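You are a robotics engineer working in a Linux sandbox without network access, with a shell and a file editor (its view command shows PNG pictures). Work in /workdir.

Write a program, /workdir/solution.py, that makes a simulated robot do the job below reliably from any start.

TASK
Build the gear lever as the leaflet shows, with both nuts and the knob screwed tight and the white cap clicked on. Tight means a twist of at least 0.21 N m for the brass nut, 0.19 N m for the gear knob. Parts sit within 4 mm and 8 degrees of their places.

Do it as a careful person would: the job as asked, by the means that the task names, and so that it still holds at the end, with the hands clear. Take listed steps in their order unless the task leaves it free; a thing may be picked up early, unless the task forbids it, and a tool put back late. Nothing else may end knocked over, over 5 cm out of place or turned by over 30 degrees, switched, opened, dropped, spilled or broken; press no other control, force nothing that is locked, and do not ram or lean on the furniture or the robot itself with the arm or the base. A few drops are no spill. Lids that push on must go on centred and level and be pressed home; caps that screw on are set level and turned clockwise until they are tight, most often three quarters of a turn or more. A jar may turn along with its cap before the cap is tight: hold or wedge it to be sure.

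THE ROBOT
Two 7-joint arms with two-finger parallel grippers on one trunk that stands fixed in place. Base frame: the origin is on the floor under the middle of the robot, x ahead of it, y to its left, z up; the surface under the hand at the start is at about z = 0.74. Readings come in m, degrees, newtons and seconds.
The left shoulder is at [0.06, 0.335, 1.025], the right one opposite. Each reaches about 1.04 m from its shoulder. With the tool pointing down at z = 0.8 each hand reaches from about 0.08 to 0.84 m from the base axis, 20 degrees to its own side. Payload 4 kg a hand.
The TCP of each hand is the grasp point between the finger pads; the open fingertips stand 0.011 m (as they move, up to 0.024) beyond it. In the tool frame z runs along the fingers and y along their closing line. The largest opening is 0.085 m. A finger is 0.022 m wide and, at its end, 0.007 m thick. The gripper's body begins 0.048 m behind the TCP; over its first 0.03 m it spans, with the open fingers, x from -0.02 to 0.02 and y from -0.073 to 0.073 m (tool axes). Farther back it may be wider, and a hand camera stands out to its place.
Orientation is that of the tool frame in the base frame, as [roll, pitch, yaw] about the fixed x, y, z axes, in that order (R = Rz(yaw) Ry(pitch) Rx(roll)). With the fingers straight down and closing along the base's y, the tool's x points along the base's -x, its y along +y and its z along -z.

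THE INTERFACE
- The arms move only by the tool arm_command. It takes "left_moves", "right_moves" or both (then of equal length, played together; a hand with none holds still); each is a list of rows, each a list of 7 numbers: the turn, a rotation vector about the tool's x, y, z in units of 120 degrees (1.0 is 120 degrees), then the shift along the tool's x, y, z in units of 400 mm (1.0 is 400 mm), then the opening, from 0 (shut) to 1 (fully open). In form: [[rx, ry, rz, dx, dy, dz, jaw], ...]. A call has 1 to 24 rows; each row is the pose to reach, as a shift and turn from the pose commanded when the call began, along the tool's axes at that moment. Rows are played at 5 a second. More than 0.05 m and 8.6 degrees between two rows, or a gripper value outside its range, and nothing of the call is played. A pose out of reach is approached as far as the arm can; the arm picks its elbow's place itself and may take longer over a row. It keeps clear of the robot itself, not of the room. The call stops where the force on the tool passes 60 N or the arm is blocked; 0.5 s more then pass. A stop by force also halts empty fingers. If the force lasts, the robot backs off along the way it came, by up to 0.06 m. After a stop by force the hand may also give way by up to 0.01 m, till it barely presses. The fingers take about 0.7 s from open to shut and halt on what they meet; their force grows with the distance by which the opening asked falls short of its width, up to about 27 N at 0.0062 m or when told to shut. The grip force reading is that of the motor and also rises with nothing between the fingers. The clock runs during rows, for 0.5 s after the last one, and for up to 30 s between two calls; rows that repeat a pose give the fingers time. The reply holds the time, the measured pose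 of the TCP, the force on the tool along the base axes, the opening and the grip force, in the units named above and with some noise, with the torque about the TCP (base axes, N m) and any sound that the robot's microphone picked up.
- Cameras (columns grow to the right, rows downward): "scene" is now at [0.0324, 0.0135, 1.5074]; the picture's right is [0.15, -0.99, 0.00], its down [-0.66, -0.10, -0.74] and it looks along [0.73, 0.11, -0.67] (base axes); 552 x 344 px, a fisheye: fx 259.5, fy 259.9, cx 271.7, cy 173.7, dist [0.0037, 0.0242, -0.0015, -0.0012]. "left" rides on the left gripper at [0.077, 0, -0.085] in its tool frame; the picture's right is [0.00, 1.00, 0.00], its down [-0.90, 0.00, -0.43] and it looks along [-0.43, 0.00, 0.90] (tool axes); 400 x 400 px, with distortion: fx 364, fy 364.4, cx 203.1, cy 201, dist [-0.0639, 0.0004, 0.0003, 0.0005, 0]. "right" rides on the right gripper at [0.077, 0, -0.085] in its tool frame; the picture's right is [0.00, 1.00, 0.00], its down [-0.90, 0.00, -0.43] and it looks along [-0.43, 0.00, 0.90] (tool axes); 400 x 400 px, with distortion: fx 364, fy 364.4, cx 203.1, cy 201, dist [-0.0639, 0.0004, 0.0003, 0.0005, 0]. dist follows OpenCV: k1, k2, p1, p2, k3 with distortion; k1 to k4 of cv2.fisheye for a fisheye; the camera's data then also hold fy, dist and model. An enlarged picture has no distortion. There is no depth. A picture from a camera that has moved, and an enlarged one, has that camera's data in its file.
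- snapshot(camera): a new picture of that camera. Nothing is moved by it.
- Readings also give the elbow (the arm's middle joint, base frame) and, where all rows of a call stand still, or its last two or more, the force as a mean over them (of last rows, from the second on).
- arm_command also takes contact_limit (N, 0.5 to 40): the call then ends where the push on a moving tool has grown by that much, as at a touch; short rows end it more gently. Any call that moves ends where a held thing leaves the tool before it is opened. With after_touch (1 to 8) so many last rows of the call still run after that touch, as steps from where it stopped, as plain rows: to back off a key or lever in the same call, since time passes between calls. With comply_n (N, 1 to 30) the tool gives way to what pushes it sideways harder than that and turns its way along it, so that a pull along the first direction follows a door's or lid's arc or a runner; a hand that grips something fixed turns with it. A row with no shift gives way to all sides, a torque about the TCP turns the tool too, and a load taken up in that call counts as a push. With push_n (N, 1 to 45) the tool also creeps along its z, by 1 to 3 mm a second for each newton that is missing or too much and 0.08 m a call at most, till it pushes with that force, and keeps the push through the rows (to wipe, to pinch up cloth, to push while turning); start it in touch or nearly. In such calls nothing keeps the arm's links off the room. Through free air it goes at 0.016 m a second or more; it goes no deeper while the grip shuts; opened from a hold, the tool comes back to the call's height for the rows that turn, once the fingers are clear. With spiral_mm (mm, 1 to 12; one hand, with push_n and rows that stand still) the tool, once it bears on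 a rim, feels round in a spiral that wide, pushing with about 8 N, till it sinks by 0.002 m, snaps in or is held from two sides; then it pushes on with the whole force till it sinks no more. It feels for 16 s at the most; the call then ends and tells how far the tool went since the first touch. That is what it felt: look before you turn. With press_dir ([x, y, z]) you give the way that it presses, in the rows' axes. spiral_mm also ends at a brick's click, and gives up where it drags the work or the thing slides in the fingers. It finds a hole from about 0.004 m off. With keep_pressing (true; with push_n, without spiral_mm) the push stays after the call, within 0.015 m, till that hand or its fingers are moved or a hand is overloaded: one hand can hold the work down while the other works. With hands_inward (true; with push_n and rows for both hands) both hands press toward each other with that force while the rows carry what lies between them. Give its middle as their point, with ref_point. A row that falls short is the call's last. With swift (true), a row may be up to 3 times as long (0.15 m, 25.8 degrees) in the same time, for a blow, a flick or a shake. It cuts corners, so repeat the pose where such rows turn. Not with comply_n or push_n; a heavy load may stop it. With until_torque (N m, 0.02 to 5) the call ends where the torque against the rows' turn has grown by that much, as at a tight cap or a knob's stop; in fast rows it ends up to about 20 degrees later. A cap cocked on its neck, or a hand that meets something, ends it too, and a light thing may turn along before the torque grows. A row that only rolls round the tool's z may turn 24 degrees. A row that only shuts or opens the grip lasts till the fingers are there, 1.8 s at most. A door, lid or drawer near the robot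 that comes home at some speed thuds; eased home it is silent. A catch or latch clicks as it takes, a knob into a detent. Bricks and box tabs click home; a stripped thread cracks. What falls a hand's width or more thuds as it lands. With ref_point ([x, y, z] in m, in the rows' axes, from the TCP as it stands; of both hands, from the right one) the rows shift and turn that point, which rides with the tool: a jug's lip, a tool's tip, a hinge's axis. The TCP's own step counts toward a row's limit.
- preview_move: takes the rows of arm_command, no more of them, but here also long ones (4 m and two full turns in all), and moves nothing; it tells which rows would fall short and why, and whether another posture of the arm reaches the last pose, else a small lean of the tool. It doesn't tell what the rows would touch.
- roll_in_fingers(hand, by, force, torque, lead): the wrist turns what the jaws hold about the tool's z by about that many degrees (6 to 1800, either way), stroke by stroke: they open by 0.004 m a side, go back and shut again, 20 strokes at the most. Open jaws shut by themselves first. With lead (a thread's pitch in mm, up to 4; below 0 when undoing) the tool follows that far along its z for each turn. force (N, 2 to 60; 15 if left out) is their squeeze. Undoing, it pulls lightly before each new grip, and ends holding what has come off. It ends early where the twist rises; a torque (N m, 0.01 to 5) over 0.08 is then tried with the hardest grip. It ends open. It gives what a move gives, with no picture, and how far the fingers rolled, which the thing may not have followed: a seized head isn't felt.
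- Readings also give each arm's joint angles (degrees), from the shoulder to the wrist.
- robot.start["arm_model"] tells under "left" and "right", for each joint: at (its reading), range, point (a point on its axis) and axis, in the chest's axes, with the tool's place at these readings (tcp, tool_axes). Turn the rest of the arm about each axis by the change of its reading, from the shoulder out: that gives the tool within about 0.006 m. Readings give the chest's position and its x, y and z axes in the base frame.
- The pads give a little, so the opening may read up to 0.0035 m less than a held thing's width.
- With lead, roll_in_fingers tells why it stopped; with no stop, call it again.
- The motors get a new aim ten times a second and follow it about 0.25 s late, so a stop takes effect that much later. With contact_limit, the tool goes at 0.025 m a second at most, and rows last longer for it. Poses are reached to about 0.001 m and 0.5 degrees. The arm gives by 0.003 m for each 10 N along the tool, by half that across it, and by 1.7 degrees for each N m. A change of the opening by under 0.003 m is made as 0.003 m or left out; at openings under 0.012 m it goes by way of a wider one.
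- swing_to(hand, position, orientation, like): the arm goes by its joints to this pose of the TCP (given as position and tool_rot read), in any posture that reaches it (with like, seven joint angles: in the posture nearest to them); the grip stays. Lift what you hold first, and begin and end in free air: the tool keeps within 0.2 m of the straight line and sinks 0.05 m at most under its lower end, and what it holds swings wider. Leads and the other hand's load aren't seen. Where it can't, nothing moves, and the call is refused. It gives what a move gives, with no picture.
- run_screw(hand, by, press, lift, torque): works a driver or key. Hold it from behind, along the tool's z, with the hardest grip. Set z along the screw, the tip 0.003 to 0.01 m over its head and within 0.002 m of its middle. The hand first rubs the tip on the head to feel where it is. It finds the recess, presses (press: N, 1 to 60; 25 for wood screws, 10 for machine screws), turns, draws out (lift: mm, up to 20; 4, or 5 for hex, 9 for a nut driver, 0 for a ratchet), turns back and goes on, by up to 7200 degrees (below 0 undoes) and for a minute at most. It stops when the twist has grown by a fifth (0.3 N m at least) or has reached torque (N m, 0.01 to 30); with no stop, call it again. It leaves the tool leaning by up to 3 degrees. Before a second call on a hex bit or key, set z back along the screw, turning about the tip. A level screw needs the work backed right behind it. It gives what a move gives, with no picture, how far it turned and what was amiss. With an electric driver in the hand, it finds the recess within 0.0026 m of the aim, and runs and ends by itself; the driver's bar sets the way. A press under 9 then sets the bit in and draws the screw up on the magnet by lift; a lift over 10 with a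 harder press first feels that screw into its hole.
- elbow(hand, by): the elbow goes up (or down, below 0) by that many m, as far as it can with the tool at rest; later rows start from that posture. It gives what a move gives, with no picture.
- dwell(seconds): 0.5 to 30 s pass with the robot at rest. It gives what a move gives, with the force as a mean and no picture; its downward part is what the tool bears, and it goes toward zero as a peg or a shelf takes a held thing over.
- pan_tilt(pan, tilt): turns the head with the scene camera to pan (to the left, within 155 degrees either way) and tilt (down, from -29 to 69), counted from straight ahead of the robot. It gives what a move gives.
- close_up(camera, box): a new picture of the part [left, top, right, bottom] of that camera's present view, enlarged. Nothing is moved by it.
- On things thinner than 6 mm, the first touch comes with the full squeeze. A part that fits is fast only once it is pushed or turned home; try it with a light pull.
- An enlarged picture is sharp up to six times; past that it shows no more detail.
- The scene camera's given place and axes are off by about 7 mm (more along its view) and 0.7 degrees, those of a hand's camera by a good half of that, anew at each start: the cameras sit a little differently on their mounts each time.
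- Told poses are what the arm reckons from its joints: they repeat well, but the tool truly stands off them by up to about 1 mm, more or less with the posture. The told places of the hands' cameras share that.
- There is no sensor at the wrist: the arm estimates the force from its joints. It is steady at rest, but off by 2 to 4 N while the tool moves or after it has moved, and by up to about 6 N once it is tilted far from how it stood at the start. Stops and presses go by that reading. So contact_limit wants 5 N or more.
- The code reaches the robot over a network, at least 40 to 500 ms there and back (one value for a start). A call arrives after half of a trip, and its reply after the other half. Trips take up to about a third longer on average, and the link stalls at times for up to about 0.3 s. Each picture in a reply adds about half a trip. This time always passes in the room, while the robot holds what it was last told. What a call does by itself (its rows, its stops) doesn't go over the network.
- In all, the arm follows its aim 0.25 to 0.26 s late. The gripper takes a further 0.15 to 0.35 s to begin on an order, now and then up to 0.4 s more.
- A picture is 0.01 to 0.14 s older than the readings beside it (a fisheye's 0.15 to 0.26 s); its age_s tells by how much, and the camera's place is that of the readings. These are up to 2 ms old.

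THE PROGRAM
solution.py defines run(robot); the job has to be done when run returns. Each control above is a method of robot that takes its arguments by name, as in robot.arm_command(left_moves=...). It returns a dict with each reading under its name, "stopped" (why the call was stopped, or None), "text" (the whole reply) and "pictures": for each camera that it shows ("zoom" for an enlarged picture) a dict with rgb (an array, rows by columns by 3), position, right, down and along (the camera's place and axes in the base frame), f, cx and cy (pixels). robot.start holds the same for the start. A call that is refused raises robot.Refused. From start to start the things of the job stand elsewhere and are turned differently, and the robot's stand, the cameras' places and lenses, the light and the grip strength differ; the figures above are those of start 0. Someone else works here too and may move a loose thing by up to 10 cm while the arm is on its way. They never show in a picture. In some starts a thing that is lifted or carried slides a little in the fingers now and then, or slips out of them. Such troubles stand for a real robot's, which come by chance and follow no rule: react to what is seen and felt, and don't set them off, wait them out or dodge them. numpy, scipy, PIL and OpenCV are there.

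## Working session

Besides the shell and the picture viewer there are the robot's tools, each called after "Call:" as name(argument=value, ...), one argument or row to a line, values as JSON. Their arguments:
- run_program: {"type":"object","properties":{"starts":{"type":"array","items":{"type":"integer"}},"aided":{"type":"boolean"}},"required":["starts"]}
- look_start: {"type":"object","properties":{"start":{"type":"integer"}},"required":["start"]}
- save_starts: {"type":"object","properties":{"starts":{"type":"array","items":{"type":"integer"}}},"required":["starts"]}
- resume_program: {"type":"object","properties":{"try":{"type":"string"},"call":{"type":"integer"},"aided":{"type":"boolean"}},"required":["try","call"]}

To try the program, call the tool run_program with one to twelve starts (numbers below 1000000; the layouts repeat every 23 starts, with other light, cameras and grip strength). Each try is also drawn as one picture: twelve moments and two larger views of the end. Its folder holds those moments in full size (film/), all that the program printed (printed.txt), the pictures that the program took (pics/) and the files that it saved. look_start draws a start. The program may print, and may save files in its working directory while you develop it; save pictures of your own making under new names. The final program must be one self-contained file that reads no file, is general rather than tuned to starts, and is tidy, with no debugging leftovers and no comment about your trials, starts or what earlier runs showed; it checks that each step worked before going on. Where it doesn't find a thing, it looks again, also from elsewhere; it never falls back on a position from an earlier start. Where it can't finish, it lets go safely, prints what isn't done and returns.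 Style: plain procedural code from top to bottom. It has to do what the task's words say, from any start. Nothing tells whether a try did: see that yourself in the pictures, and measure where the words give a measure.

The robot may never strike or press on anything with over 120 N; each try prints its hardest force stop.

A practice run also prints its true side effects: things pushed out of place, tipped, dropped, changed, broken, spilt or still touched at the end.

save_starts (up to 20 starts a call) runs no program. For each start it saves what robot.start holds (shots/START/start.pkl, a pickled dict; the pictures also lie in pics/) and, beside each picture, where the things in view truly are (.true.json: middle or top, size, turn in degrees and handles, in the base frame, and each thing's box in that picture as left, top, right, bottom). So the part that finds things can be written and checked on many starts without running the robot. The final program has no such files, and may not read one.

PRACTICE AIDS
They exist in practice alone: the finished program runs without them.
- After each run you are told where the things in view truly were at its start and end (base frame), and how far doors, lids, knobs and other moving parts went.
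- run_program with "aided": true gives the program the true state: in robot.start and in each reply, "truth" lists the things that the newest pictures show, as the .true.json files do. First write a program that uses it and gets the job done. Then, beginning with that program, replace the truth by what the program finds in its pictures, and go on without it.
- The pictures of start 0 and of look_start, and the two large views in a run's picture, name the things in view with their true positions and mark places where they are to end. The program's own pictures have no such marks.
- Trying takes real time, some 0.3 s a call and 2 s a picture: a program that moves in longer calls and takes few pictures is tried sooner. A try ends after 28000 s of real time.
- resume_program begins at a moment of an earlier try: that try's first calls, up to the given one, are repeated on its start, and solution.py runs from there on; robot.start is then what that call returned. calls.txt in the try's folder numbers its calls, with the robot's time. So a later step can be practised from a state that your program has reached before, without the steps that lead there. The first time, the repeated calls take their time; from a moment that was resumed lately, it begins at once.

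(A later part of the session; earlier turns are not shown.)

```bash
cd /workdir; cat src/e_room.py src/f_arm.py src/g_look.py
```

```text
# ---------------------------------------------------------------- room for the gripper

MAP_CORNER = np.array([0.1, -1.0])
MAP_CELLS = (1050, 2000)
# The left arm: its shoulder, the lengths of upper arm, forearm and hand, and the joints' ranges. The right one mirrors it.
SHOULDER = np.array([0.06, 0.335, 1.025])
LINKS = (0.4207, 0.3143, 0.3095)
RANGES = np.array([175, 126, 175, 145, 175, 117, 175])


def gripper_points(opening):
    """Points on the gripper's skin in the tool frame, closest together on the fingers."""
    key = 'gripper', round(opening * 2000)
    if key not in S:
        points = []
        for i, (middle, half, spacing) in enumerate(zip(*gripper_boxes(opening), (4, 5, 7, 9, 10, 15, 12, 20, 30))):
            cube = np.stack(np.meshgrid(*[np.linspace(-1, 1, int(2000 * h / spacing) + 2) for h in half]), -1).reshape(-1, 3)
            skin = middle + half * cube[np.abs(cube).max(1) == 1]
            points += [skin, skin * [1, -1, 1]] if i < 4 else [skin]
        S[key] = np.concatenate(points).astype(np.float32)
    return S[key]


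def hand_points(hand):
    """Points on a gripper as it stands and on what it holds, in its tool frame."""
    points = gripper_points(max(S['opening'][hand], width(hand)))[::3]
    if hand in S['held']:
        name, grip = S['held'][hand]
        points = np.r_[points, carried(grip, skin_of(SHAPES[name])[::5])]
    return points


def map_cells(points):
    return tuple(np.clip((points[..., k] - MAP_CORNER[k]) * 1000, 0, MAP_CELLS[k] - 1).astype(np.int32) for k in (0, 1))


def right_wall():
    """The y of the wall beyond the shirts, which lie next to the right board; till that is found, it is taken to be near."""
    return min([pose[1, 3] for name, pose in S['fixtures'].items() if 'board' in name] + [-0.2]) - 0.46


def relief(without=None, hand=None):
    """A map, in cells of 1 mm, of how high the known things stand: all but one part, and with one hand."""
    things = [*S['fixtures'].items(), *(part for part in S['parts'] if part is not without)]
    points = [carried(pose, np.r_[solid['skin'], solid['edges'][:, 0]] + solid['at']) for name, pose in things for solid in SHAPES[name]]
    points = np.concatenate(points + [carried(tool(hand), hand_points(hand)) if hand else np.zeros((0, 3))])
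    heights = np.full(MAP_CELLS, TABLE, np.float32)
    np.maximum.at(heights, map_cells(points), points[:, 2].astype(np.float32))
    behind = S['fixtures']['leaflet'][0, 3] + 0.16 if 'leaflet' in S['fixtures'] else 0.95
    row, column = map_cells(np.array([behind, right_wall()]))
    heights[row:], heights[:, :column] = 2.0, 2.0
    return cv2.morphologyEx(heights, cv2.MORPH_CLOSE, np.ones((5, 5)))


def padded(heights, margin):
    """The map with everything wider by margin (mm) and a little higher; narrower if it is below zero."""
    brush = cv2.getStructuringElement(cv2.MORPH_ELLIPSE if margin < 6 else cv2.MORPH_RECT, (2 * abs(margin) + 1,) * 2)
    return (cv2.dilate if margin > 0 else cv2.erode)(heights, brush) + np.float32(margin / 1000 if margin > 6 else min(margin, 3) / 2000)


def intrusion(heights, poses, points):
    """For each tool pose: how far it would have to rise for these points to clear the map."""
    poses = np.asarray(poses, np.float32)
    world = points.astype(np.float32) @ poses[:, :3, :3].transpose(0, 2, 1) + poses[:, None, :3, 3]
    return (heights[map_cells(world)] - world[..., 2]).max(1)


def gap_to_gripper(opening, poses, points):
    """For each tool pose, given in another gripper's frame: how far these points stay from that gripper."""
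    poses = np.asarray(poses, np.float32)
    x, y, z = np.moveaxis(points @ poses[:, :3, :3].transpose(0, 2, 1) + poses[:, None, :3, 3], 2, 0)
    gap = np.full(len(poses), np.inf)
    for m, h in zip(*np.float32(gripper_boxes(opening))):
        outside = np.maximum(np.maximum(abs(x - m[0]) - h[0], abs(abs(y) - m[1]) - h[1]), abs(z - m[2]) - h[2])
        gap = np.minimum(gap, outside.min(1))
    return gap


def postures(hand, poses):
    """For each tool pose: how awkward it is for the arm (over 100: out of reach), and the arm's joint angles.

    The arm picks its elbow's place itself, so a pose has to suit it with the elbow in, up and out."""
    upper, fore, _ = LINKS
    mirror = np.array([1.0, SIDE[hand], 1.0])
    x, z, position = (np.asarray(poses)[:, None, :3, k] * mirror for k in (0, 2, 3))
    reach = position - LINKS[2] * z - SHOULDER
    span = np.linalg.norm(reach, axis=-1, keepdims=True)
    along = reach / span
    above = unit(UP - along * along[..., 2:])
    swivel = np.radians([[-10.0], [8.0], [30.0]])
    foot = np.clip((upper ** 2 - fore ** 2 + span ** 2) / (2 * span), -upper, upper)
    elbow = foot * along + np.sqrt(upper ** 2 - foot ** 2) * (np.cos(swivel) * above + np.sin(swivel) * np.cross(above, along))
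    ex, ey, ez = np.eye(3)
    angles = []
    for link in (unit(elbow), unit(reach - elbow), z + 0 * elbow):
        a = np.arctan2((link * ey).sum(-1), (link * ex).sum(-1))[..., None]
        b = np.arccos(np.clip((link * ez).sum(-1), -1, 1))[..., None]
        ex, ey = np.cos(a) * ex + np.sin(a) * ey, np.cos(a) * ey - np.sin(a) * ex
        ex, ez = np.cos(b) * ex - np.sin(b) * ez, link
        angles += [a, b]
    angles = np.degrees(np.concatenate(angles + [np.arctan2(-(x * ey).sum(-1), -(x * ex).sum(-1))[..., None]], -1))
    slack = ([150, 120, 150, 140, 140, 114, 162] - np.abs(angles[:, 1])).min(1)
    bend, span = angles[..., 5].min(1), span[:, 0, 0]
    to_wall = SIDE[hand] * (SHOULDER[1] + elbow[:, 2, 1]) - right_wall()
    to_trunk = np.linalg.norm((SHOULDER + reach)[:, 0, :2], axis=1)
    strain = np.array([1 - slack / 25, (35 - bend) / 12, (span - 0.68) / 0.023, (0.15 - to_wall) / 0.04, (0.4 - to_trunk) / 0.05])
    beyond = (slack < 0) | (bend < 16) | (span > 0.726) | (span < 0.3) | (to_wall < 0.08) | (to_trunk < 0.31)
    return (np.clip(strain, 0, 2) ** 2).sum(0) + 100 * beyond, angles[:, 1] * [-1, 1, 1, 1, 1, 1, 1]


def chain(angles):
    """For rows of joint angles of a left arm: the joints' axes, and a point on each of them, the TCP last."""
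    ex, ey, ez = np.eye(3)[:, None] + np.zeros((len(angles), 3))
    angles = np.radians(angles * [-1, 1, 1, 1, 1, 1, 1]).T[..., None]
    axes, points = [-ez], [SHOULDER + 0 * ez]
    for length, a, b in zip(LINKS, angles[0::2], angles[1::2]):
        ex, ey = np.cos(a) * ex + np.sin(a) * ey, np.cos(a) * ey - np.sin(a) * ex
        ex, ez = np.cos(b) * ex - np.sin(b) * ez, np.cos(b) * ez + np.sin(b) * ex
        axes += [ey, ez]
        points += [points[-1], points[-1] + length * ez]
    return np.stack(axes, 1), np.stack(points, 1)


def tool_poses(hand, angles):
    """The tool's pose for rows of joint angles."""
    axes, points = (v * [1, SIDE[hand], 1] for v in chain(angles))
    z, hinge, roll = axes[:, 6], SIDE[hand] * axes[:, 5], SIDE[hand] * np.radians(angles[:, 6:])
    y = np.sin(roll) * np.cross(hinge, z) - np.cos(roll) * hinge
    poses = np.tile(np.eye(4), (len(angles), 1, 1))
    poses[:, :3] = np.stack([np.cross(y, z), y, z, points[:, 6]], 2)
    return poses


def elbow_sag(points):
    """For the joints' points of chain: by how many degrees the elbow has rolled from the top of its circle, and how far (m) it is below that."""
    along = unit(points[:, 4] - SHOULDER)
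    spoke = points[:, 2] - SHOULDER
    spoke = spoke - along * (spoke * along).sum(1, keepdims=True)
    top = unit(UP - along * along[:, 2:]) * np.linalg.norm(spoke, axis=1, keepdims=True)
    return np.degrees(np.arccos(np.clip((unit(spoke) * unit(top)).sum(1), -1, 1))), (top - spoke)[:, 2]


def joint_strain(hand, ways):
    """How awkward each list of tool poses is for the arm, which follows it with the least motion of its joints."""
    rows = max(map(len, ways))
    poses = np.array([[tool(hand)] + way + way[-1:] * (rows - len(way)) for way in ways])
    turns = poses[:, 1:, :3, :3] @ poses[:, :-1, :3, :3].transpose(0, 1, 3, 2)
    moves = np.c_[np.diff(poses[..., :3, 3], axis=1), Rotation.from_matrix(turns.reshape(-1, 3, 3)).as_rotvec().reshape(len(ways), rows, 3)]
    moves *= [1, SIDE[hand], 1, SIDE[hand], 1, SIDE[hand]]
    angles, strain = np.tile(joints(hand), (len(ways), 1)), np.zeros(len(ways))
    for i in range(rows):
        change = 0.0
        for _ in range(2):
            axes, points = chain(angles + change / 2)
            J = np.c_[np.cross(axes, points[:, -1:] - points), axes]
            change = np.degrees(J @ np.linalg.solve(J.transpose(0, 2, 1) @ J + 1e-5 * np.eye(6), moves[:, i, :, None]))[..., 0]
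        angles = angles + change
        trouble = [1 - (RANGES - np.abs(angles)).min(1) / 8, (22 - np.abs(angles[:, 5])) / 8, (12 - angles[:, 3]) / 4, (elbow_sag(points)[0] - 35) / 12,
                   (right_wall() + 0.14 - SIDE[hand] * points[:, 2, 1]) / 0.02, (0.33 - np.hypot(*points[:, 4, :2].T)) / 0.03,
                   np.abs(change).max(1) / 12 - 1]
        strain += (np.clip(trouble, 0, 5) ** 2).sum(0) * (i < np.array([len(way) + 3 for way in ways]))
    return strain


# ---------------------------------------------------------------- moving the arms

def call(control, **arguments):
    """Uses a control of the robot and keeps its readings."""
    try:
        reply = getattr(S['robot'], control)(**arguments)
    except S['robot'].Refused as refusal:
        raise RuntimeError(f'{control} was refused: {refusal}') from None
    if 'left_position' in reply:
        S['now'] = reply
    return reply


def tool(hand):
    T = shift(np.array(S['now'][hand + '_position']))
    T[:3, :3] = Rotation.from_euler('xyz', S['now'][hand + '_tool_rot'], degrees=True).as_matrix()
    return T


def width(hand):
    return S['now'][hand + '_width']


def joints(hand):
    return np.array(S['now'][hand + '_joint angles'])


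def row(hand, step=np.eye(4), opening=None):
    """One row of arm_command; the jaws keep their last order unless a new opening is given."""
    if opening is not None:
        S['opening'][hand] = float(np.clip(opening, 0, FULL_OPENING))
    return [*(turn_vector(step) / 120).tolist(), *(step[:3, 3] / 0.4).tolist(), S['opening'][hand] / FULL_OPENING]


def command(hand, rows, **options):
    """Plays rows for one hand; gives why they were stopped, if they were."""
    return call('arm_command', **{hand + '_moves': rows}, **options)['stopped']


def jaws(hand, opening):
    command(hand, [row(hand, opening=opening)])


def play(hand, poses, **options):
    """Leads the TCP through poses in as many calls as it takes; gives why it was stopped, if it was."""
    start = tool(hand)
    while poses:
        steps = [inverse(start) @ pose for pose in poses[:24]]
        count = next((i for i, step in enumerate(steps) if np.linalg.norm(turn_vector(step)) > 150), len(steps))
        stopped = command(hand, [row(hand, step) for step in steps[:count]], **options)
        if stopped:
            return stopped
        start, poses = poses[count - 1], poses[count:]
    return None


def roll_between(start, end):
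    return heading(inverse(turn(swing(start[:3, 2], end[:3, 2])) @ start) @ end)


def between(start, end, roll, share):
    """A pose part of the way along a straight line; the tool's z swings the short way while the tool rolls about it."""
    attitude = turn(swing(start[:3, 2], end[:3, 2]), share) @ start @ turn('z', roll * share)
    return placed(attitude, (start + share * (end - start))[:3, 3])


def line(start, end, step=0.04, roll=None):
    roll = roll_between(start, end) if roll is None else roll
    bend = np.linalg.norm(swing(start[:3, 2], end[:3, 2]))
    count = int(np.ceil(max(np.linalg.norm((end - start)[:3, 3]) / step, np.hypot(bend, roll) / 7.8, 1)))
    return [between(start, end, roll, (i + 1) / count) for i in range(count)]


def arrive(hand, poses):
    """Plays poses through free air and makes sure that the hand got to the last."""
    for _ in range(2):
        stopped = play(hand, poses + poses[-1:])
        if stopped:
            raise RuntimeError(f'the {hand} hand was stopped: {stopped}')
        miss = inverse(poses[-1]) @ tool(hand)
        off = max(np.linalg.norm(miss[:3, 3]) / 0.008, np.linalg.norm(turn_vector(miss)) / 4)
        if off < 1:
            return
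        if off > 5:
            break
        poses = line(tool(hand), poses[-1], 0.02)
    raise RuntimeError(f'the {hand} hand fell short of its aim')


def glide(hand, goal, step=0.03):
    arrive(hand, line(tool(hand), goal, step))


def settle(hand, goal):
    """Glides to a pose and takes out what the arm lags behind it."""
    glide(hand, goal, 0.02)
    for _ in range(3):
        if np.linalg.norm((tool(hand) - goal)[:3, 3]) < 0.0003:
            break
        play(hand, [goal] * 2)


def feel(hand, goal, force=10):
    """Goes slowly toward a pose till the push has grown by force; gives how far it stayed short."""
    stopped = play(hand, line(tool(hand), goal, 0.005), contact_limit=force)
    return np.linalg.norm((tool(hand) - goal)[:3, 3]) if stopped else 0.0


def within_reach(hand, pose):
    """The pose, drawn in level toward the shoulder if the arm is too short for it."""
    reach = pose[:3, 3] - LINKS[2] * pose[:3, 2] - SHOULDER * [1, SIDE[hand], 1]
    excess = np.hypot(*reach[:2]) - np.sqrt(max(0.715 ** 2 - reach[2] ** 2, 0.1))
    return shift(-max(excess, 0) * unit(reach * [1, 1, 0])) @ pose


def by_joints(hand, stations):
    """Tool poses from one station to the next, along which the arm's joints go evenly from posture to posture."""
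    here, *angles = postures(hand, [tool(hand)] + stations)[1]
    angles[0] = joints(hand) + (angles[0] - here + 180) % 360 - 180
    poses = stations[:1]
    for first, last, station in zip(angles, angles[1:], stations[1:]):
        poses += [*tool_poses(hand, np.linspace(first, last, 2 + int(np.abs(last - first).max() / 25)))[1:-1], station]
    return [pose for a, b in zip(poses, poses[1:]) for pose in line(a, b)]


def home(hand):
    return shift(0.5, 0.25 * SIDE[hand], 1.04) @ tool_down(0)


def ways_to(hand, goal):
    """Some ways to a goal, as lists of poses: up, then straight or by the joints or by way of home, and down."""
    start, ways = tool(hand), []
    for least in (0.0, *(max(start[2, 3], goal[2, 3]) + np.array([0, 0.04, 0.08, 0.13, 0.2]))):
        first, last = (within_reach(hand, shift(0, 0, least - pose[2, 3]) @ pose) if least > pose[2, 3] else pose for pose in (start, goal))
        across = line(first, last), by_joints(hand, [first, last]), by_joints(hand, [first, home(hand), last])
        ways += [line(start, first)[first is start:] + middle + line(last, goal)[last is goal:] for middle in across]
    return ways


def route(hand, goal):
    """The way to a goal that is shortest and easiest for the arm while it keeps clear of everything known, after its trouble."""
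    ways, points, heights = ways_to(hand, goal), hand_points(hand), relief(hand=OTHER[hand])
    near, far = padded(heights, 4), padded(heights, 18)
    best = np.inf, 0.0, None
    for trouble, poses in sorted(zip(joint_strain(hand, ways), ways), key=lambda way: way[0] + len(way[1])):
        if trouble + len(poses) < best[0]:
            dense = np.r_[poses, (np.array([tool(hand)] + poses[:-1]) + poses) / 2]
            dense = dense[np.abs(dense - tool(hand))[:, :2].max((1, 2)) > 0.002]
            trouble += 200 * (intrusion(near, dense, points) > 0).sum()
            best = min(best, (trouble + len(poses) + 6 * (intrusion(far, dense, points) > 0).sum(), trouble, poses), key=lambda way: way[0])
    return best[1:]


def raise_elbow(hand):
    """Brings the elbow back up where it has rolled aside."""
    for _ in range(2):
        (degrees,), (below,) = elbow_sag(chain(joints(hand)[None])[1])
        if degrees > 22:
            call('elbow', hand=hand, by=min(0.35, float(below * (1 - (9 / degrees) ** 2))))


def untangle(hand):
    """If the arm has come into an odd posture, takes it home; where it is still odd there, it swings to a plain one."""
    for swinging in (False, True):
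        plain = postures(hand, [tool(hand), home(hand)])[1]
        if np.abs((joints(hand) - plain[0] + 180) % 360 - 180).max() < 70:
            return
        if not swinging:
            play(hand, route(hand, home(hand))[1])
        elif tool(hand)[2, 3] > 0.95:
            with suppress(RuntimeError):
                call('swing_to', hand=hand, position=home(hand)[:3, 3].tolist(), orientation=[180.0, 0.0, 0.0], like=plain[1].tolist())


def reach_for(hand, goal, tolerated=np.inf):
    raise_elbow(hand)
    untangle(hand)
    trouble, poses = route(hand, goal)
    if trouble > tolerated:
        raise RuntimeError(f'the {hand} hand has no good way')
    arrive(hand, poses)
    raise_elbow(hand)


def park(hand):
    """Takes a hand out to its own side, where the other one cannot meet it."""
    goal = shift(0.42, 0.03 + 0.43 * SIDE[hand], 1.02) @ tool_down(20 * SIDE[hand])
    if np.linalg.norm((tool(hand) - goal)[:3, 3]) > 0.02:
        reach_for(hand, goal)


def travel(hand, goal, tolerated=np.inf):
    """Takes a hand to a pose, with the other one out of the way unless that holds something."""
    if OTHER[hand] not in S['held']:
        park(OTHER[hand])
    reach_for(hand, goal, tolerated)


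# ---------------------------------------------------------------- looking

def zoom(hand, box):
    """A view of a part of a hand camera's field."""
    picture = call('close_up', camera=hand, box=[int(edge) for edge in box])['pictures']['zoom']
    return {'hand': hand, 'rgb': picture['rgb'], 'f': picture['f'], 'centre': np.array([picture['cx'], picture['cy']]),
            'told': told_camera(picture), 'grippers': [(tool(side), width(side)) for side in SIDE]}


def look(hand, target, size):
    """An enlarged view, about size wide, of a point that the hand's camera faces."""
    x, y, z = carried(inverse(camera({'hand': hand, 'told': tool(hand) @ LENS})), target)
    half = np.clip(182 * size / z, 34, 200)
    u, v = np.clip(200 + 364 * np.array([x, y]) / z * (1 - 0.064 * (x * x + y * y) / z ** 2), half, 400 - half)
    return zoom(hand, [u - half, v - half, u + half, v + half]) | {'distance': z}


def overview(hand):
    """The whole field of a hand's camera at twice its sharpness, joined from four enlarged views."""
    quarters = [zoom(hand, [u, v, u + 210, v + 210]) for v in (0, 190) for u in (0, 190)]
    joined, filled = np.zeros((756, 756, 3), np.float32), np.zeros((756, 756), bool)
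    for quarter in quarters:
        scale = quarters[0]['f'] / quarter['f']
        warp = np.c_[scale * np.eye(2), 378 - scale * quarter['centre']]
        new = cv2.warpAffine(quarter['rgb'], warp, (756, 756), borderMode=cv2.BORDER_REPLICATE).astype(np.float32)
        own = cv2.warpAffine(np.ones(quarter['rgb'].shape[:2], np.uint8), warp, (756, 756), flags=cv2.INTER_NEAREST) > 0
        if (own & filled).any():
            new *= joined[own & filled].mean() / new[own & filled].mean()
        joined[own | ~filled] = new[own | ~filled]
        filled |= own
    return quarters[0] | {'rgb': np.clip(joined, 0, 255).astype(np.uint8), 'centre': np.array([378.0, 378.0]), 'distance': 0.45}


def survey(hand, nearer=0.0):
    """Overviews of a hand's side of the table."""
    views = []
    for x, y in ((0.68, 0.42), (0.59, 0.3), (0.68, 0.17), (0.59, 0.04)):
        attitude = tool_down(0, 25.5)
        station = np.array([x - nearer, y * SIDE[hand], TABLE + 0.45])
        travel(hand, placed(attitude, station - attitude[:3, :3] @ LENS[:3, 3]))
        views.append(overview(hand))
    return views


def sight_from(azimuth, slant):
    return (turn('z', azimuth) @ turn('y', slant))[:3, 2]


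def toward_shoulder(hand, point):
    return np.degrees(np.arctan2(SHOULDER[1] * SIDE[hand] - point[1], SHOULDER[0] - point[0]))


def open_first(sights, points, without=None):
    """The sights, with those last along which known things hide some of these points."""
    heights = relief(without)
    rays = points[:, None] + np.array(sights)[:, None, None] * np.arange(0.008, 0.2, 0.002)[:, None]
    hidden = ((heights[map_cells(rays)] > rays[..., 2]).sum(2) > 3).mean(1)
    return [sights[i] for i in np.argsort(np.maximum(hidden, 0.15), kind='stable')]


def look_round(hand, target, size, sights, many):
    """Views of a point along the first few sights that are within the hand's reach; these are used up."""
    views, clear = [], padded(relief(hand=OTHER[hand]), 22)
    ranges = np.repeat(max(0.26 if S['held'] else 0.2, 1.4 * size) + np.array([0, 0.05, 0.12]), 12)
    while sights and len(views) < many:
        sight = sights.pop(0)
        poses = [shift(target + sight * distance) @ turn(swing(UP, -sight)) @ turn('z', 30 * i) @ inverse(LENS) for i, distance in enumerate(ranges)]
        cost, angles = postures(hand, poses)
        cost += 15 * ranges + np.abs(angles - joints(hand)).max(1) / 100 + ((angles[:, [4, 6]] / [100, 160]) ** 2).sum(1)
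        cost += 100 * (intrusion(clear, poses, hand_points(hand)) > 0)
        if cost.min() < 11:
            with suppress(RuntimeError):
                travel(hand, poses[cost.argmin()], 20)
                views.append(look(hand, target, size))
    return views


def calibrate(hand):
    """Measures how a hand's camera sits on its mount, from views of the housing with the wrist turned."""
    pose, views = S['fixtures']['housing'], []
    target = pose[:3, 3] + UP * 0.05
    for roll, tilt, distance in ((0, 35, 0.22), (-100, 20, 0.27), (100, 20, 0.27), (0, 50, 0.4)):
        attitude = tool_down(toward_shoulder(hand, target) + 180, tilt) @ turn('z', roll * SIDE[hand])
        travel(hand, within_reach(hand, placed(attitude, target - carried(attitude @ LENS, UP * distance))))
        views.append(look(hand, target, 0.2))
    for reach in (10.0, 3.0):
        pose, score = fit(SHAPES['housing'], pose, views, (10, 10, 0.02, 0.01, 0.01, 5), reach, mount=hand)
    if score < 0.3:
        S['mount'][hand] = np.zeros(6)
        del S['fixtures']['housing']
        raise RuntimeError('the housing is not where it seemed to be')
    S['fixtures']['housing'] = pose


def nearer_hand(point):
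    return 'left' if point[1] > 0 else 'right'


def sharpened(name, guess, views):
    """The pose close to a guess at which a part's contours best meet edges."""
    middle = centre(name, guess)
    attitudes = [turn(way, 1.5 if name in KEYED else 7) @ shift(-middle) @ guess for way in np.mgrid[-1:2, -1:2, -1:2].reshape(3, -1).T]
    return (guesses(name, attitudes, middle + 0.0013 * np.mgrid[-3:4, -3:4, -3:4].reshape(3, -1).T, views, 0.0008, 1) + [guess])[0]


def refind(part, views):
    """The best score and pose of a loose part that lies near its last known place, in any attitude."""
    name, (x, y, _) = part[0], centre(*part)
    reach = 0.036 if name == 'lever' else 0.018
    poses = candidates(name, free_spots((x - reach, y - reach), (x + reach, y + reach)), views, 6) + [part[1]]
    offers = [judged(name, pose, views) for pose in poses]
    for _ in range(3):
        offers = sorted(offers + [judged(name, sharpened(name, pose, views), views, 1.0) for pose in poses], key=lambda offer: -offer[0])
        poses = [pose for _, pose in offers[:3]]
    return offers[0][0], tidied(name, offers[0][1])


def close_look(part):
    """The score and pose of a loose part from close by; one that shows poorly is looked at from more sides."""
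    name, target = part[0], centre(*part)
    hand, size = nearer_hand(target), 0.19 if name in KEYED else 0.09
    sights = [sight_from(toward_shoulder(hand, target) + side, slant) for side, slant in
              ((-65, 38), (0, 12), (65, 38), (0, 42), (-30, 30), (30, 30), (-120, 22), (120, 22), (-90, 20), (90, 20), (0, 25))]
    sights = open_first(sights, np.maximum(carried(part[1], flesh(name)), [0, -9, target[2]]), part)
    S['opening'][hand] = FULL_OPENING
    views = look_round(hand, target, size, sights, 3)
    score, pose = refind(part, views)
    if 0.15 < score < 0.48:
        score, pose = refind((name, pose), views + look_round(hand, centre(name, pose), size, sights, 3))
    return score, pose


def tidied(name, pose):
    """A part's pose with its y level if it is round, and flat on the table, a board or its rails if it nearly is."""
    if name in TWO_WAY and pose[2, 2] < 0:
        pose = flipped(name, pose)
    if name != 'plate':
        pose = placed(turn('z', np.degrees(np.arctan2(pose[1, 2], pose[0, 2]))) @ turn('y', lean(pose[:3, 2])), pose[:3, 3])
    floor = min(TABLE + np.array([0, 0.01, 0.018]), key=lambda z: abs(z - pose[2, 3]))
    if lean(pose[:3, 2]) < 3.5 and abs(floor - pose[2, 3]) < 0.003:
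        pose = placed(turn('z', heading(pose)), np.r_[centre(name, pose)[:2], floor])
    return pose
```

```bash
cd /workdir; cat src/h_grip.py
```

```text
# ---------------------------------------------------------------- choosing grips

# A step of the leaflet, in m: the part and its place along the housing; the height of its foot when it is seated, when
# it is just put on and when it is clear of its guide; and how far it may be left to slide down by itself.
Step = namedtuple('Step', 'name x seated put_on clear slide')
STEPS = [Step(name, *np.array(sizes) / 1000) for name, *sizes in (
    ('cream seat', 0, 38, 38, 46, 0), ('lever', 0, 16, 16, 60, 0), ('blue seat', 0, 55, 55, 173, 55), ('cushion', 0, 72, 72, 173, 55),
    ('spacer', -54, 45, 45, 109, 20), ('spacer', 54, 45, 45, 109, 20), ('plate', 0, 82, 82, 173, 13),
    ('nut', -54, 88, 95.3, 109, 0), ('nut', 54, 88, 95.3, 109, 0), ('boot', 0, 88, 88, 173, 20), ('collar', 0, 120, 120, 173, 20),
    ('spring', 0, 136, 136, 173, 15), ('knob', 0, 155, 164, 173, 0), ('cap', 0, 189, 189, 200, 0))]
# The widest band of each part, where it is gripped: from and to which height it runs, and its width.
BANDS = {name: np.array(sizes) / 1000 for name, *sizes in (
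    ('cream seat', 1, 16, 40), ('lever', 58, 138, 11.6), ('blue seat', 1, 16, 40), ('cushion', 1, 8, 38), ('spacer', 1, 36, 16),
    ('plate', 6, 17, 30), ('nut', 4.7, 14.3, 28), ('boot', 1, 9, 48), ('collar', 12.6, 15.4, 34), ('spring', 0, 18, 17),
    ('knob', 20, 26, 43), ('cap', 0, 9.7, 30))}
# Degrees that a part is turned as it is put in: till the tang meets its slot, or to start the thread.
SWEEPS = {'lever': 180, 'nut': 90, 'knob': 90}
# For the parts that are screwed on: the opening asked of the fingers, and the twist (N m) that counts as tight.
SQUEEZE = {'nut': 0.0, 'knob': 0.0385}
TIGHT = {'nut': 0.23, 'knob': 0.3}
TURNS = np.array([turn('z', -15 * i) for i in range(24)])
# What it costs to set a part down and grip it anew, and to pass it to the other hand.
SET_DOWN, HAND_OVER = 13.0, 26.0


def slant_of(grip):
    """Degrees between a part's axis and the gripper's; a grip is the tool's pose in the part's frame."""
    return lean(-grip[:3, 2])


def grips(name):
    """Grips that pinch a part's band, each after its cost: that of scant contact, or of a long part's pull."""
    if ('grips', name) not in S:
        low, high, across = BANDS[name]
        tip, band, found = fingertip(across), UP * np.linspace(low, high, 60)[:, None], []
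        for height in np.linspace(low, high, 2 + max(1, round((high - low) / 0.014)))[1:-1]:
            for slant in range(-165, 181, 15):
                for bite in (-0.002, 0.0, 0.002, 0.004, 0.006, 0.009):
                    grip = shift(0, 0, height) @ tool_down(0, slant) @ shift(0, 0, bite - tip)
                    x, _, z = carried(inverse(grip), band).T
                    contact = [((abs(x) < 0.011 - slip) & (z < tip - slip) & (z > tip - 0.0375)).mean() * (high - low) for slip in (0.001, 0.003)]
                    gap = gap_to_gripper(across + 0.01, [inverse(grip)], skin_of(SHAPES[name][-1 if name == 'plate' else 0:]))[0]
                    if contact[0] > 0.0015 and gap > 0.003:
                        pull = abs(height - 0.065) / 0.015 * (abs(slant) > 30) + 0.08 / contact[0] if name == 'lever' else 0.0
                        found.append((sum(0.008 / (length + 0.002) for length in contact) + pull, grip))
        S['grips', name] = found
    return S['grips', name]


def open_points(name, clearance):
    """Points on the gripper opened round a part, but as far ahead as its fingers reach when they are shut on it."""
    across = BANDS[name][2]
    return gripper_points(across + 2 * clearance) + UP * (fingertip(across) - fingertip(across + 2 * clearance))


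def place_of(step, foot):
    return S['fixtures']['housing'] @ shift(step.x, 0, foot)


def lookout(pose):
    """A pose from which the camera sees past what the hand holds onto the spot under the given pose."""
    return shift(UP * 0.02 - 0.035 * unit(pose[:3, 0] * [1, 1, 0])) @ pose


def turn_costs(hand, step, foot, grip, sweep, rooms):
    """For each of TURNS of a grip round a part's place: the cost of working there and on clockwise by sweep.

    rooms: a map that the gripper has to clear and a wider one that it had better clear."""
    poses = place_of(step, foot) @ TURNS @ grip
    raised = shift(0, 0, step.clear - foot) @ poses
    near, far = (intrusion(room, poses, open_points(step.name, 0.005)) for room in rooms)
    cost = np.maximum(postures(hand, poses)[0], postures(hand, raised)[0]) + 100 * (near > step.slide) + 30 * np.maximum(near, 0)
    cost += 2 * (far > max(near.min() + 0.012, step.slide)) + slant_of(grip) / (3.0 if sweep else 4.0)
    sight = np.minimum(postures(hand, [lookout(pose) for pose in raised])[0], 4)
    return np.max([np.roll(cost, -i) for i in range(sweep // 15 + 1)], 0) + sight


def detour(name, grip):
    """The cost of getting on with a grip that doesn't serve to put the part in."""
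    if name != 'lever' and slant_of(grip) < 53 and carried(grip, open_points(name, 0.005))[:, 2].min() > -0.002:
        return SET_DOWN + slant_of(grip) / 30
    return HAND_OVER + 100 * (slant_of(grip) < 70)


def onward_costs(hand, step, rooms):
    """All grips round a part, and for each the cost of getting the part to its place with this hand."""
    costs = []
    for cost, grip in grips(step.name):
        direct = np.full(len(TURNS), np.inf)
        if slant_of(grip) < 35:
            direct = turn_costs(hand, step, step.put_on, grip, SWEEPS.get(step.name, 0), rooms)
            direct = np.minimum(direct, np.roll(direct, len(TURNS) // 2) if step.name == 'plate' else direct.min())
        costs.append(cost + np.minimum(direct, detour(step.name, grip)))
    return np.concatenate([TURNS @ grip for _, grip in grips(step.name)]), np.concatenate(costs)


def choose_pick(part, step):
    """The best way to pick up a loose part: the hand, the part's pose, the grip and the fingers' clearance."""
    name, pose = part
    others, heights = relief(part), relief()
    rooms = padded(others, 3), padded(others, 8)
    offers = {hand: onward_costs(hand, step, rooms) for hand in SIDE}
    every_grip = offers['left'][0]
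    best = (100.0,)
    for pose in (pose, flipped(name, pose))[:1 + (name in TWO_WAY)]:
        poses = pose @ every_grip
        tilt = lean(-poses[:, :3, 2])
        usable = np.flatnonzero((tilt < 80) & (np.abs(poses[:, 2, 1]) < 0.55))
        poses = poses[usable]
        costs = np.array([offers[hand][1][usable] + np.maximum(*(postures(hand, shift(0, 0, z) @ poses)[0] for z in (0, 0.06)))
                          for hand in SIDE]) + (tilt[usable] / 35) ** 2 + 6 * np.abs(poses[:, 2, 1])
        costs += [tried_before(hand, poses) for hand in SIDE]
        for clearance, margin, penalty in ((0.009, 5, 0), (0.007, 3, 1), (0.005, 2, 3), (0.004, 1, 6), (0.003, 0, 14), (0.003, -2, 30), (0.002, -4, 50)):
            room, order = padded(heights, margin), np.argsort(costs.min(0))
            for batch in np.array_split(order, len(order) // 100 + 1):
                batch = batch[costs[:, batch].min(0) + penalty < best[0]]
                clear = batch[intrusion(room, poses[batch], open_points(name, clearance)) < 0] if len(batch) else batch
                if len(clear):
                    i = clear[0]
                    best = costs[:, i].min() + penalty, list(SIDE)[costs[:, i].argmin()], pose, every_grip[usable[i]], clearance
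    if len(best) == 1:
        raise RuntimeError(f'there is no room to grip the {name}')
    return best[1:]


def tried_before(hand, poses):
    """A cost for tool poses that are like those at which this hand failed to grip."""
    cost = np.zeros(len(poses))
    for side, pose in S['failed']:
        alike = (np.abs(poses[:, :3, 1] @ pose[:3, 1]) > 0.9) & (np.linalg.norm(poses[:, :3, 3] - pose[:3, 3], axis=1) < 0.015)
        cost += 6 * alike * (side == hand)
    return cost


# ---------------------------------------------------------------- picking up and passing on

def holds(hand, name):
    """Whether the fingers stand as far apart as this part's band keeps them; the boot gives way."""
    return -0.004 - 0.007 * (name == 'boot') < width(hand) - BANDS[name][2] < 0.003


def rise(hand, by):
    glide(hand, shift(0, 0, by) @ tool(hand), 0.02)


def part_views(hand, name, pose):
    """Sharp views of a part in front of a hand."""
    focus = carried(pose, UP * 0.04) if name == 'lever' else centre(name, pose)
    return [look(hand, focus, 0.075)] + [look(hand, centre(name, pose), 0.19) for _ in range(name in KEYED)]


def pinched(name, grip):
    """The point of a part's axis that lies between the pads."""
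    low, high, across = BANDS[name]
    return UP * np.clip(carried(grip, UP * (fingertip(across) - 0.006))[2], low, high)


def body(name):
    """A part's solids as they are matched with pictures: without the lever's tang, whose spin is not known."""
    return SHAPES[name][:1 if name == 'lever' else None]


def measure_grip(hand):
    """Makes sure that a hand still holds its part, and measures how that sits in the fingers; gives how well it shows.

    The farther it would have slid, the better it has to show there. The boot is too squashed to tell."""
    name, held = S['held'][hand]
    if not holds(hand, name):
        raise RuntimeError(f'the {name} slipped out of the fingers')
    guess, pivot = tool(hand) @ held, pinched(name, inverse(held))
    views = part_views(hand, name, guess)
    pose, score = fit(body(name), guess, views, (2, 1, 0.1, 0.3, 0.3, 2), 1.5, tool(hand), pivot)
    slides = [(0, 0, 0), (0, 0, 0.004)] + [(tilt, x, z) for tilt in (0, -8, 8, -20, 20, -40, 40) for x in (0, -0.005, 0.005) for z in (0, 0.008)]
    best = score + 0.02
    for i, (tilt, x, z) in enumerate(slides * (name != 'boot')):
        if i < 2 or score < 0.5:
            slid = shift(tool(hand)[:3, :3] @ [x, 0, z]) @ guess @ shift(pivot) @ turn(held[1, :3], tilt) @ shift(-pivot)
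            slid, shown = fit(body(name), slid, views, (5, 1, 5, 2, 15, 5), 5.0 if i == 1 else 2.0, tool(hand), pivot)
            doubt = 14 * np.linalg.norm(carried(slid - guess, pivot)) + np.linalg.norm(swing(guess[:3, 2], slid[:3, 2])) / 250
            if shown - doubt > best:
                pose, score, best = slid, shown, shown - doubt
    S['held'][hand] = name, inverse(tool(hand)) @ pose
    return 1.0 if name == 'boot' else score


def take(hand, name, pose, grip, clearance, way):
    """Looks at a part, comes at it along a way and shuts the fingers on it; backs off where that fails."""
    across = BANDS[name][2]
    back = max(0.05, 0.035 + ((carried(pose, skin_of(SHAPES[name])) - carried(pose, pinched(name, grip))) @ -way).max() * (slant_of(grip) < 35))
    S['opening'][hand] = across + 2 * clearance
    travel(hand, within_reach(hand, shift(-back * way) @ pose @ grip))
    pose, score = fit(body(name), pose, part_views(hand, name, pose), (4, 4, 0.1, 1, 1, 2), 3.0, pivot=pinched(name, grip))
    if score < 0.32 - 0.05 * S['troubles']:
        raise RuntimeError(f'the {name} is no longer where it was')
    goal = pose @ grip
    settle(hand, shift((0.02 - back) * way) @ goal)
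    short = feel(hand, goal)
    if short < 0.004:
        if short:
            glide(hand, shift(-0.001 * way) @ tool(hand))
        jaws(hand, 0.0)
    if short >= 0.004 or not holds(hand, name):
        S['failed'].append((hand, goal))
        jaws(hand, across + 2 * clearance)
        glide(hand, shift(-back * way) @ goal, 0.02)
        raise RuntimeError(f'the fingers missed the {name}')
    S['held'][hand] = name, inverse(tool(hand)) @ pose


def pick_up(part, step):
    hand, pose, grip, clearance = choose_pick(part, step)
    closing = (pose @ grip)[:3, 1]
    take(hand, part[0], pose, grip, clearance, unit(closing * closing[2] - UP))
    S['parts'] = [other for other in S['parts'] if other is not part]
    rise(hand, 0.045)


def let_go(hand, clearance=0.005):
    name, held = S['held'].pop(hand)
    jaws(hand, BANDS[name][2] + 2 * clearance)
    return name, tool(hand) @ held


def set_down(hand, attitude=np.eye(4)):
    """Stands a held part on the free table in front of the boards, where either hand can reach it."""
    name, held = S['held'][hand]
    attitude = placed(attitude, np.zeros(3)) @ shift(-middle_of(name))
    skin = carried(attitude, skin_of(SHAPES[name]))
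    spots = grid((0.36, -0.12), (0.47, 0.13), 0.04, TABLE - skin[:, 2].min())
    poses = np.concatenate([shift(spot) @ TURNS[::2] @ attitude @ inverse(held) for spot in spots])
    points, heights = hand_points(hand), relief()
    lowest = intrusion(heights, poses, open_points(name, 0.005)) + 0.001
    cost, angles = postures(hand, poses)
    cost += postures(hand, shift(0, 0, 0.07) @ poses)[0] + np.abs(angles - joints(hand)).max(1) / 100 + 300 * np.maximum(lowest, 0)
    cost += np.repeat(10 * np.linalg.norm(spots[:, :2] - [0.42, 0], axis=1) + 50 * (padded(heights, 60)[map_cells(spots)] > TABLE + 0.061), 12)
    cost += 100 * np.maximum(0, intrusion(padded(heights, 15), poses, points) - 0.02)
    goal = shift(0, 0, max(-0.001, lowest[cost.argmin()])) @ poses[cost.argmin()]
    travel(hand, shift(0, 0, 0.025) @ goal)
    feel(hand, goal, 8)
    S['parts'].insert(0, let_go(hand))
    rise(hand, 0.06)


def choose_meeting(giver, step):
    """How to pass a part on: the giver's tool pose, and the taker's grip."""
    taker, (name, held), heights = OTHER[giver], S['held'][giver], relief()
    offers, costs = onward_costs(taker, step, (padded(heights, 3), padded(heights, 8)))
    order = np.argsort(costs)[:(costs < 100).sum()]
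    options = []
    for batch in np.array_split(order, len(order) // 48 + 1):
        gaps = np.minimum(*(gap_to_gripper(BANDS[name][2] + 0.01, held @ offers[batch], open_points(name, c)[::2]) for c in (0, 0.007)))
        gaps = np.maximum(gaps, np.minimum(0.003, gap_to_gripper(BANDS[name][2], held @ offers[batch], open_points(name, 0)[::2])))
        options += [(costs[i] + 0.02 / gap, offers[i]) for i, gap in zip(batch, gaps) if gap > 0.002]
        if len(options) > 60:
            break
    attitudes = np.concatenate([turn('z', azimuth) @ turn('y', tilt) @ TURNS for tilt in (0, 30, 60, 90) for azimuth in range(0, 360, 45 if tilt else 360)])
    stands = shift(0.44, 0.0, 0.96) @ attitudes @ shift(-pinched(name, inverse(held)))
    room, away = padded(heights, 20), shift(0, 0, -0.12)
    given = stands @ inverse(held)
    strain = postures(giver, given)[0] + postures(giver, given @ away)[0] + lean(stands[:, :3, 2]) / (10 if name == 'lever' else 60)
    strain += 12 * np.maximum(given[:, 2, 2] + 0.2, 0)
    stands, given, strain = (v[np.argsort(strain)[:150]] for v in (stands, given, strain))
    strain += 100 * (intrusion(room, given, hand_points(giver)) > 0)
    best = (100.0,)
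    for cost, grip in options:
        taken = stands @ grip
        total = cost + strain + postures(taker, taken)[0] + postures(taker, taken @ away)[0] + 100 * (taken[:, 2, 2] > 0.01)
        total += np.maximum(0, 10 * SIDE[taker] * taken[:, 1, 2]) + np.maximum(0, 10 * SIDE[giver] * given[:, 1, 2])
        if total.min() < best[0]:
            best = total.min(), given[total.argmin()], grip
    if len(best) == 1:
        raise RuntimeError(f'there is no way to pass the {name} on')
    return best[1:]


def hand_over(giver, step):
    taker = OTHER[giver]
    given, grip = choose_meeting(giver, step)
    travel(giver, given)
    measure_grip(giver)
    name, held = S['held'][giver]
    pose = tool(giver) @ held
    take(taker, name, pose, grip, 0.007, (pose @ grip)[:3, 2])
    let_go(giver)
    glide(giver, tool(giver) @ shift(0, 0, -0.12), 0.02)
```

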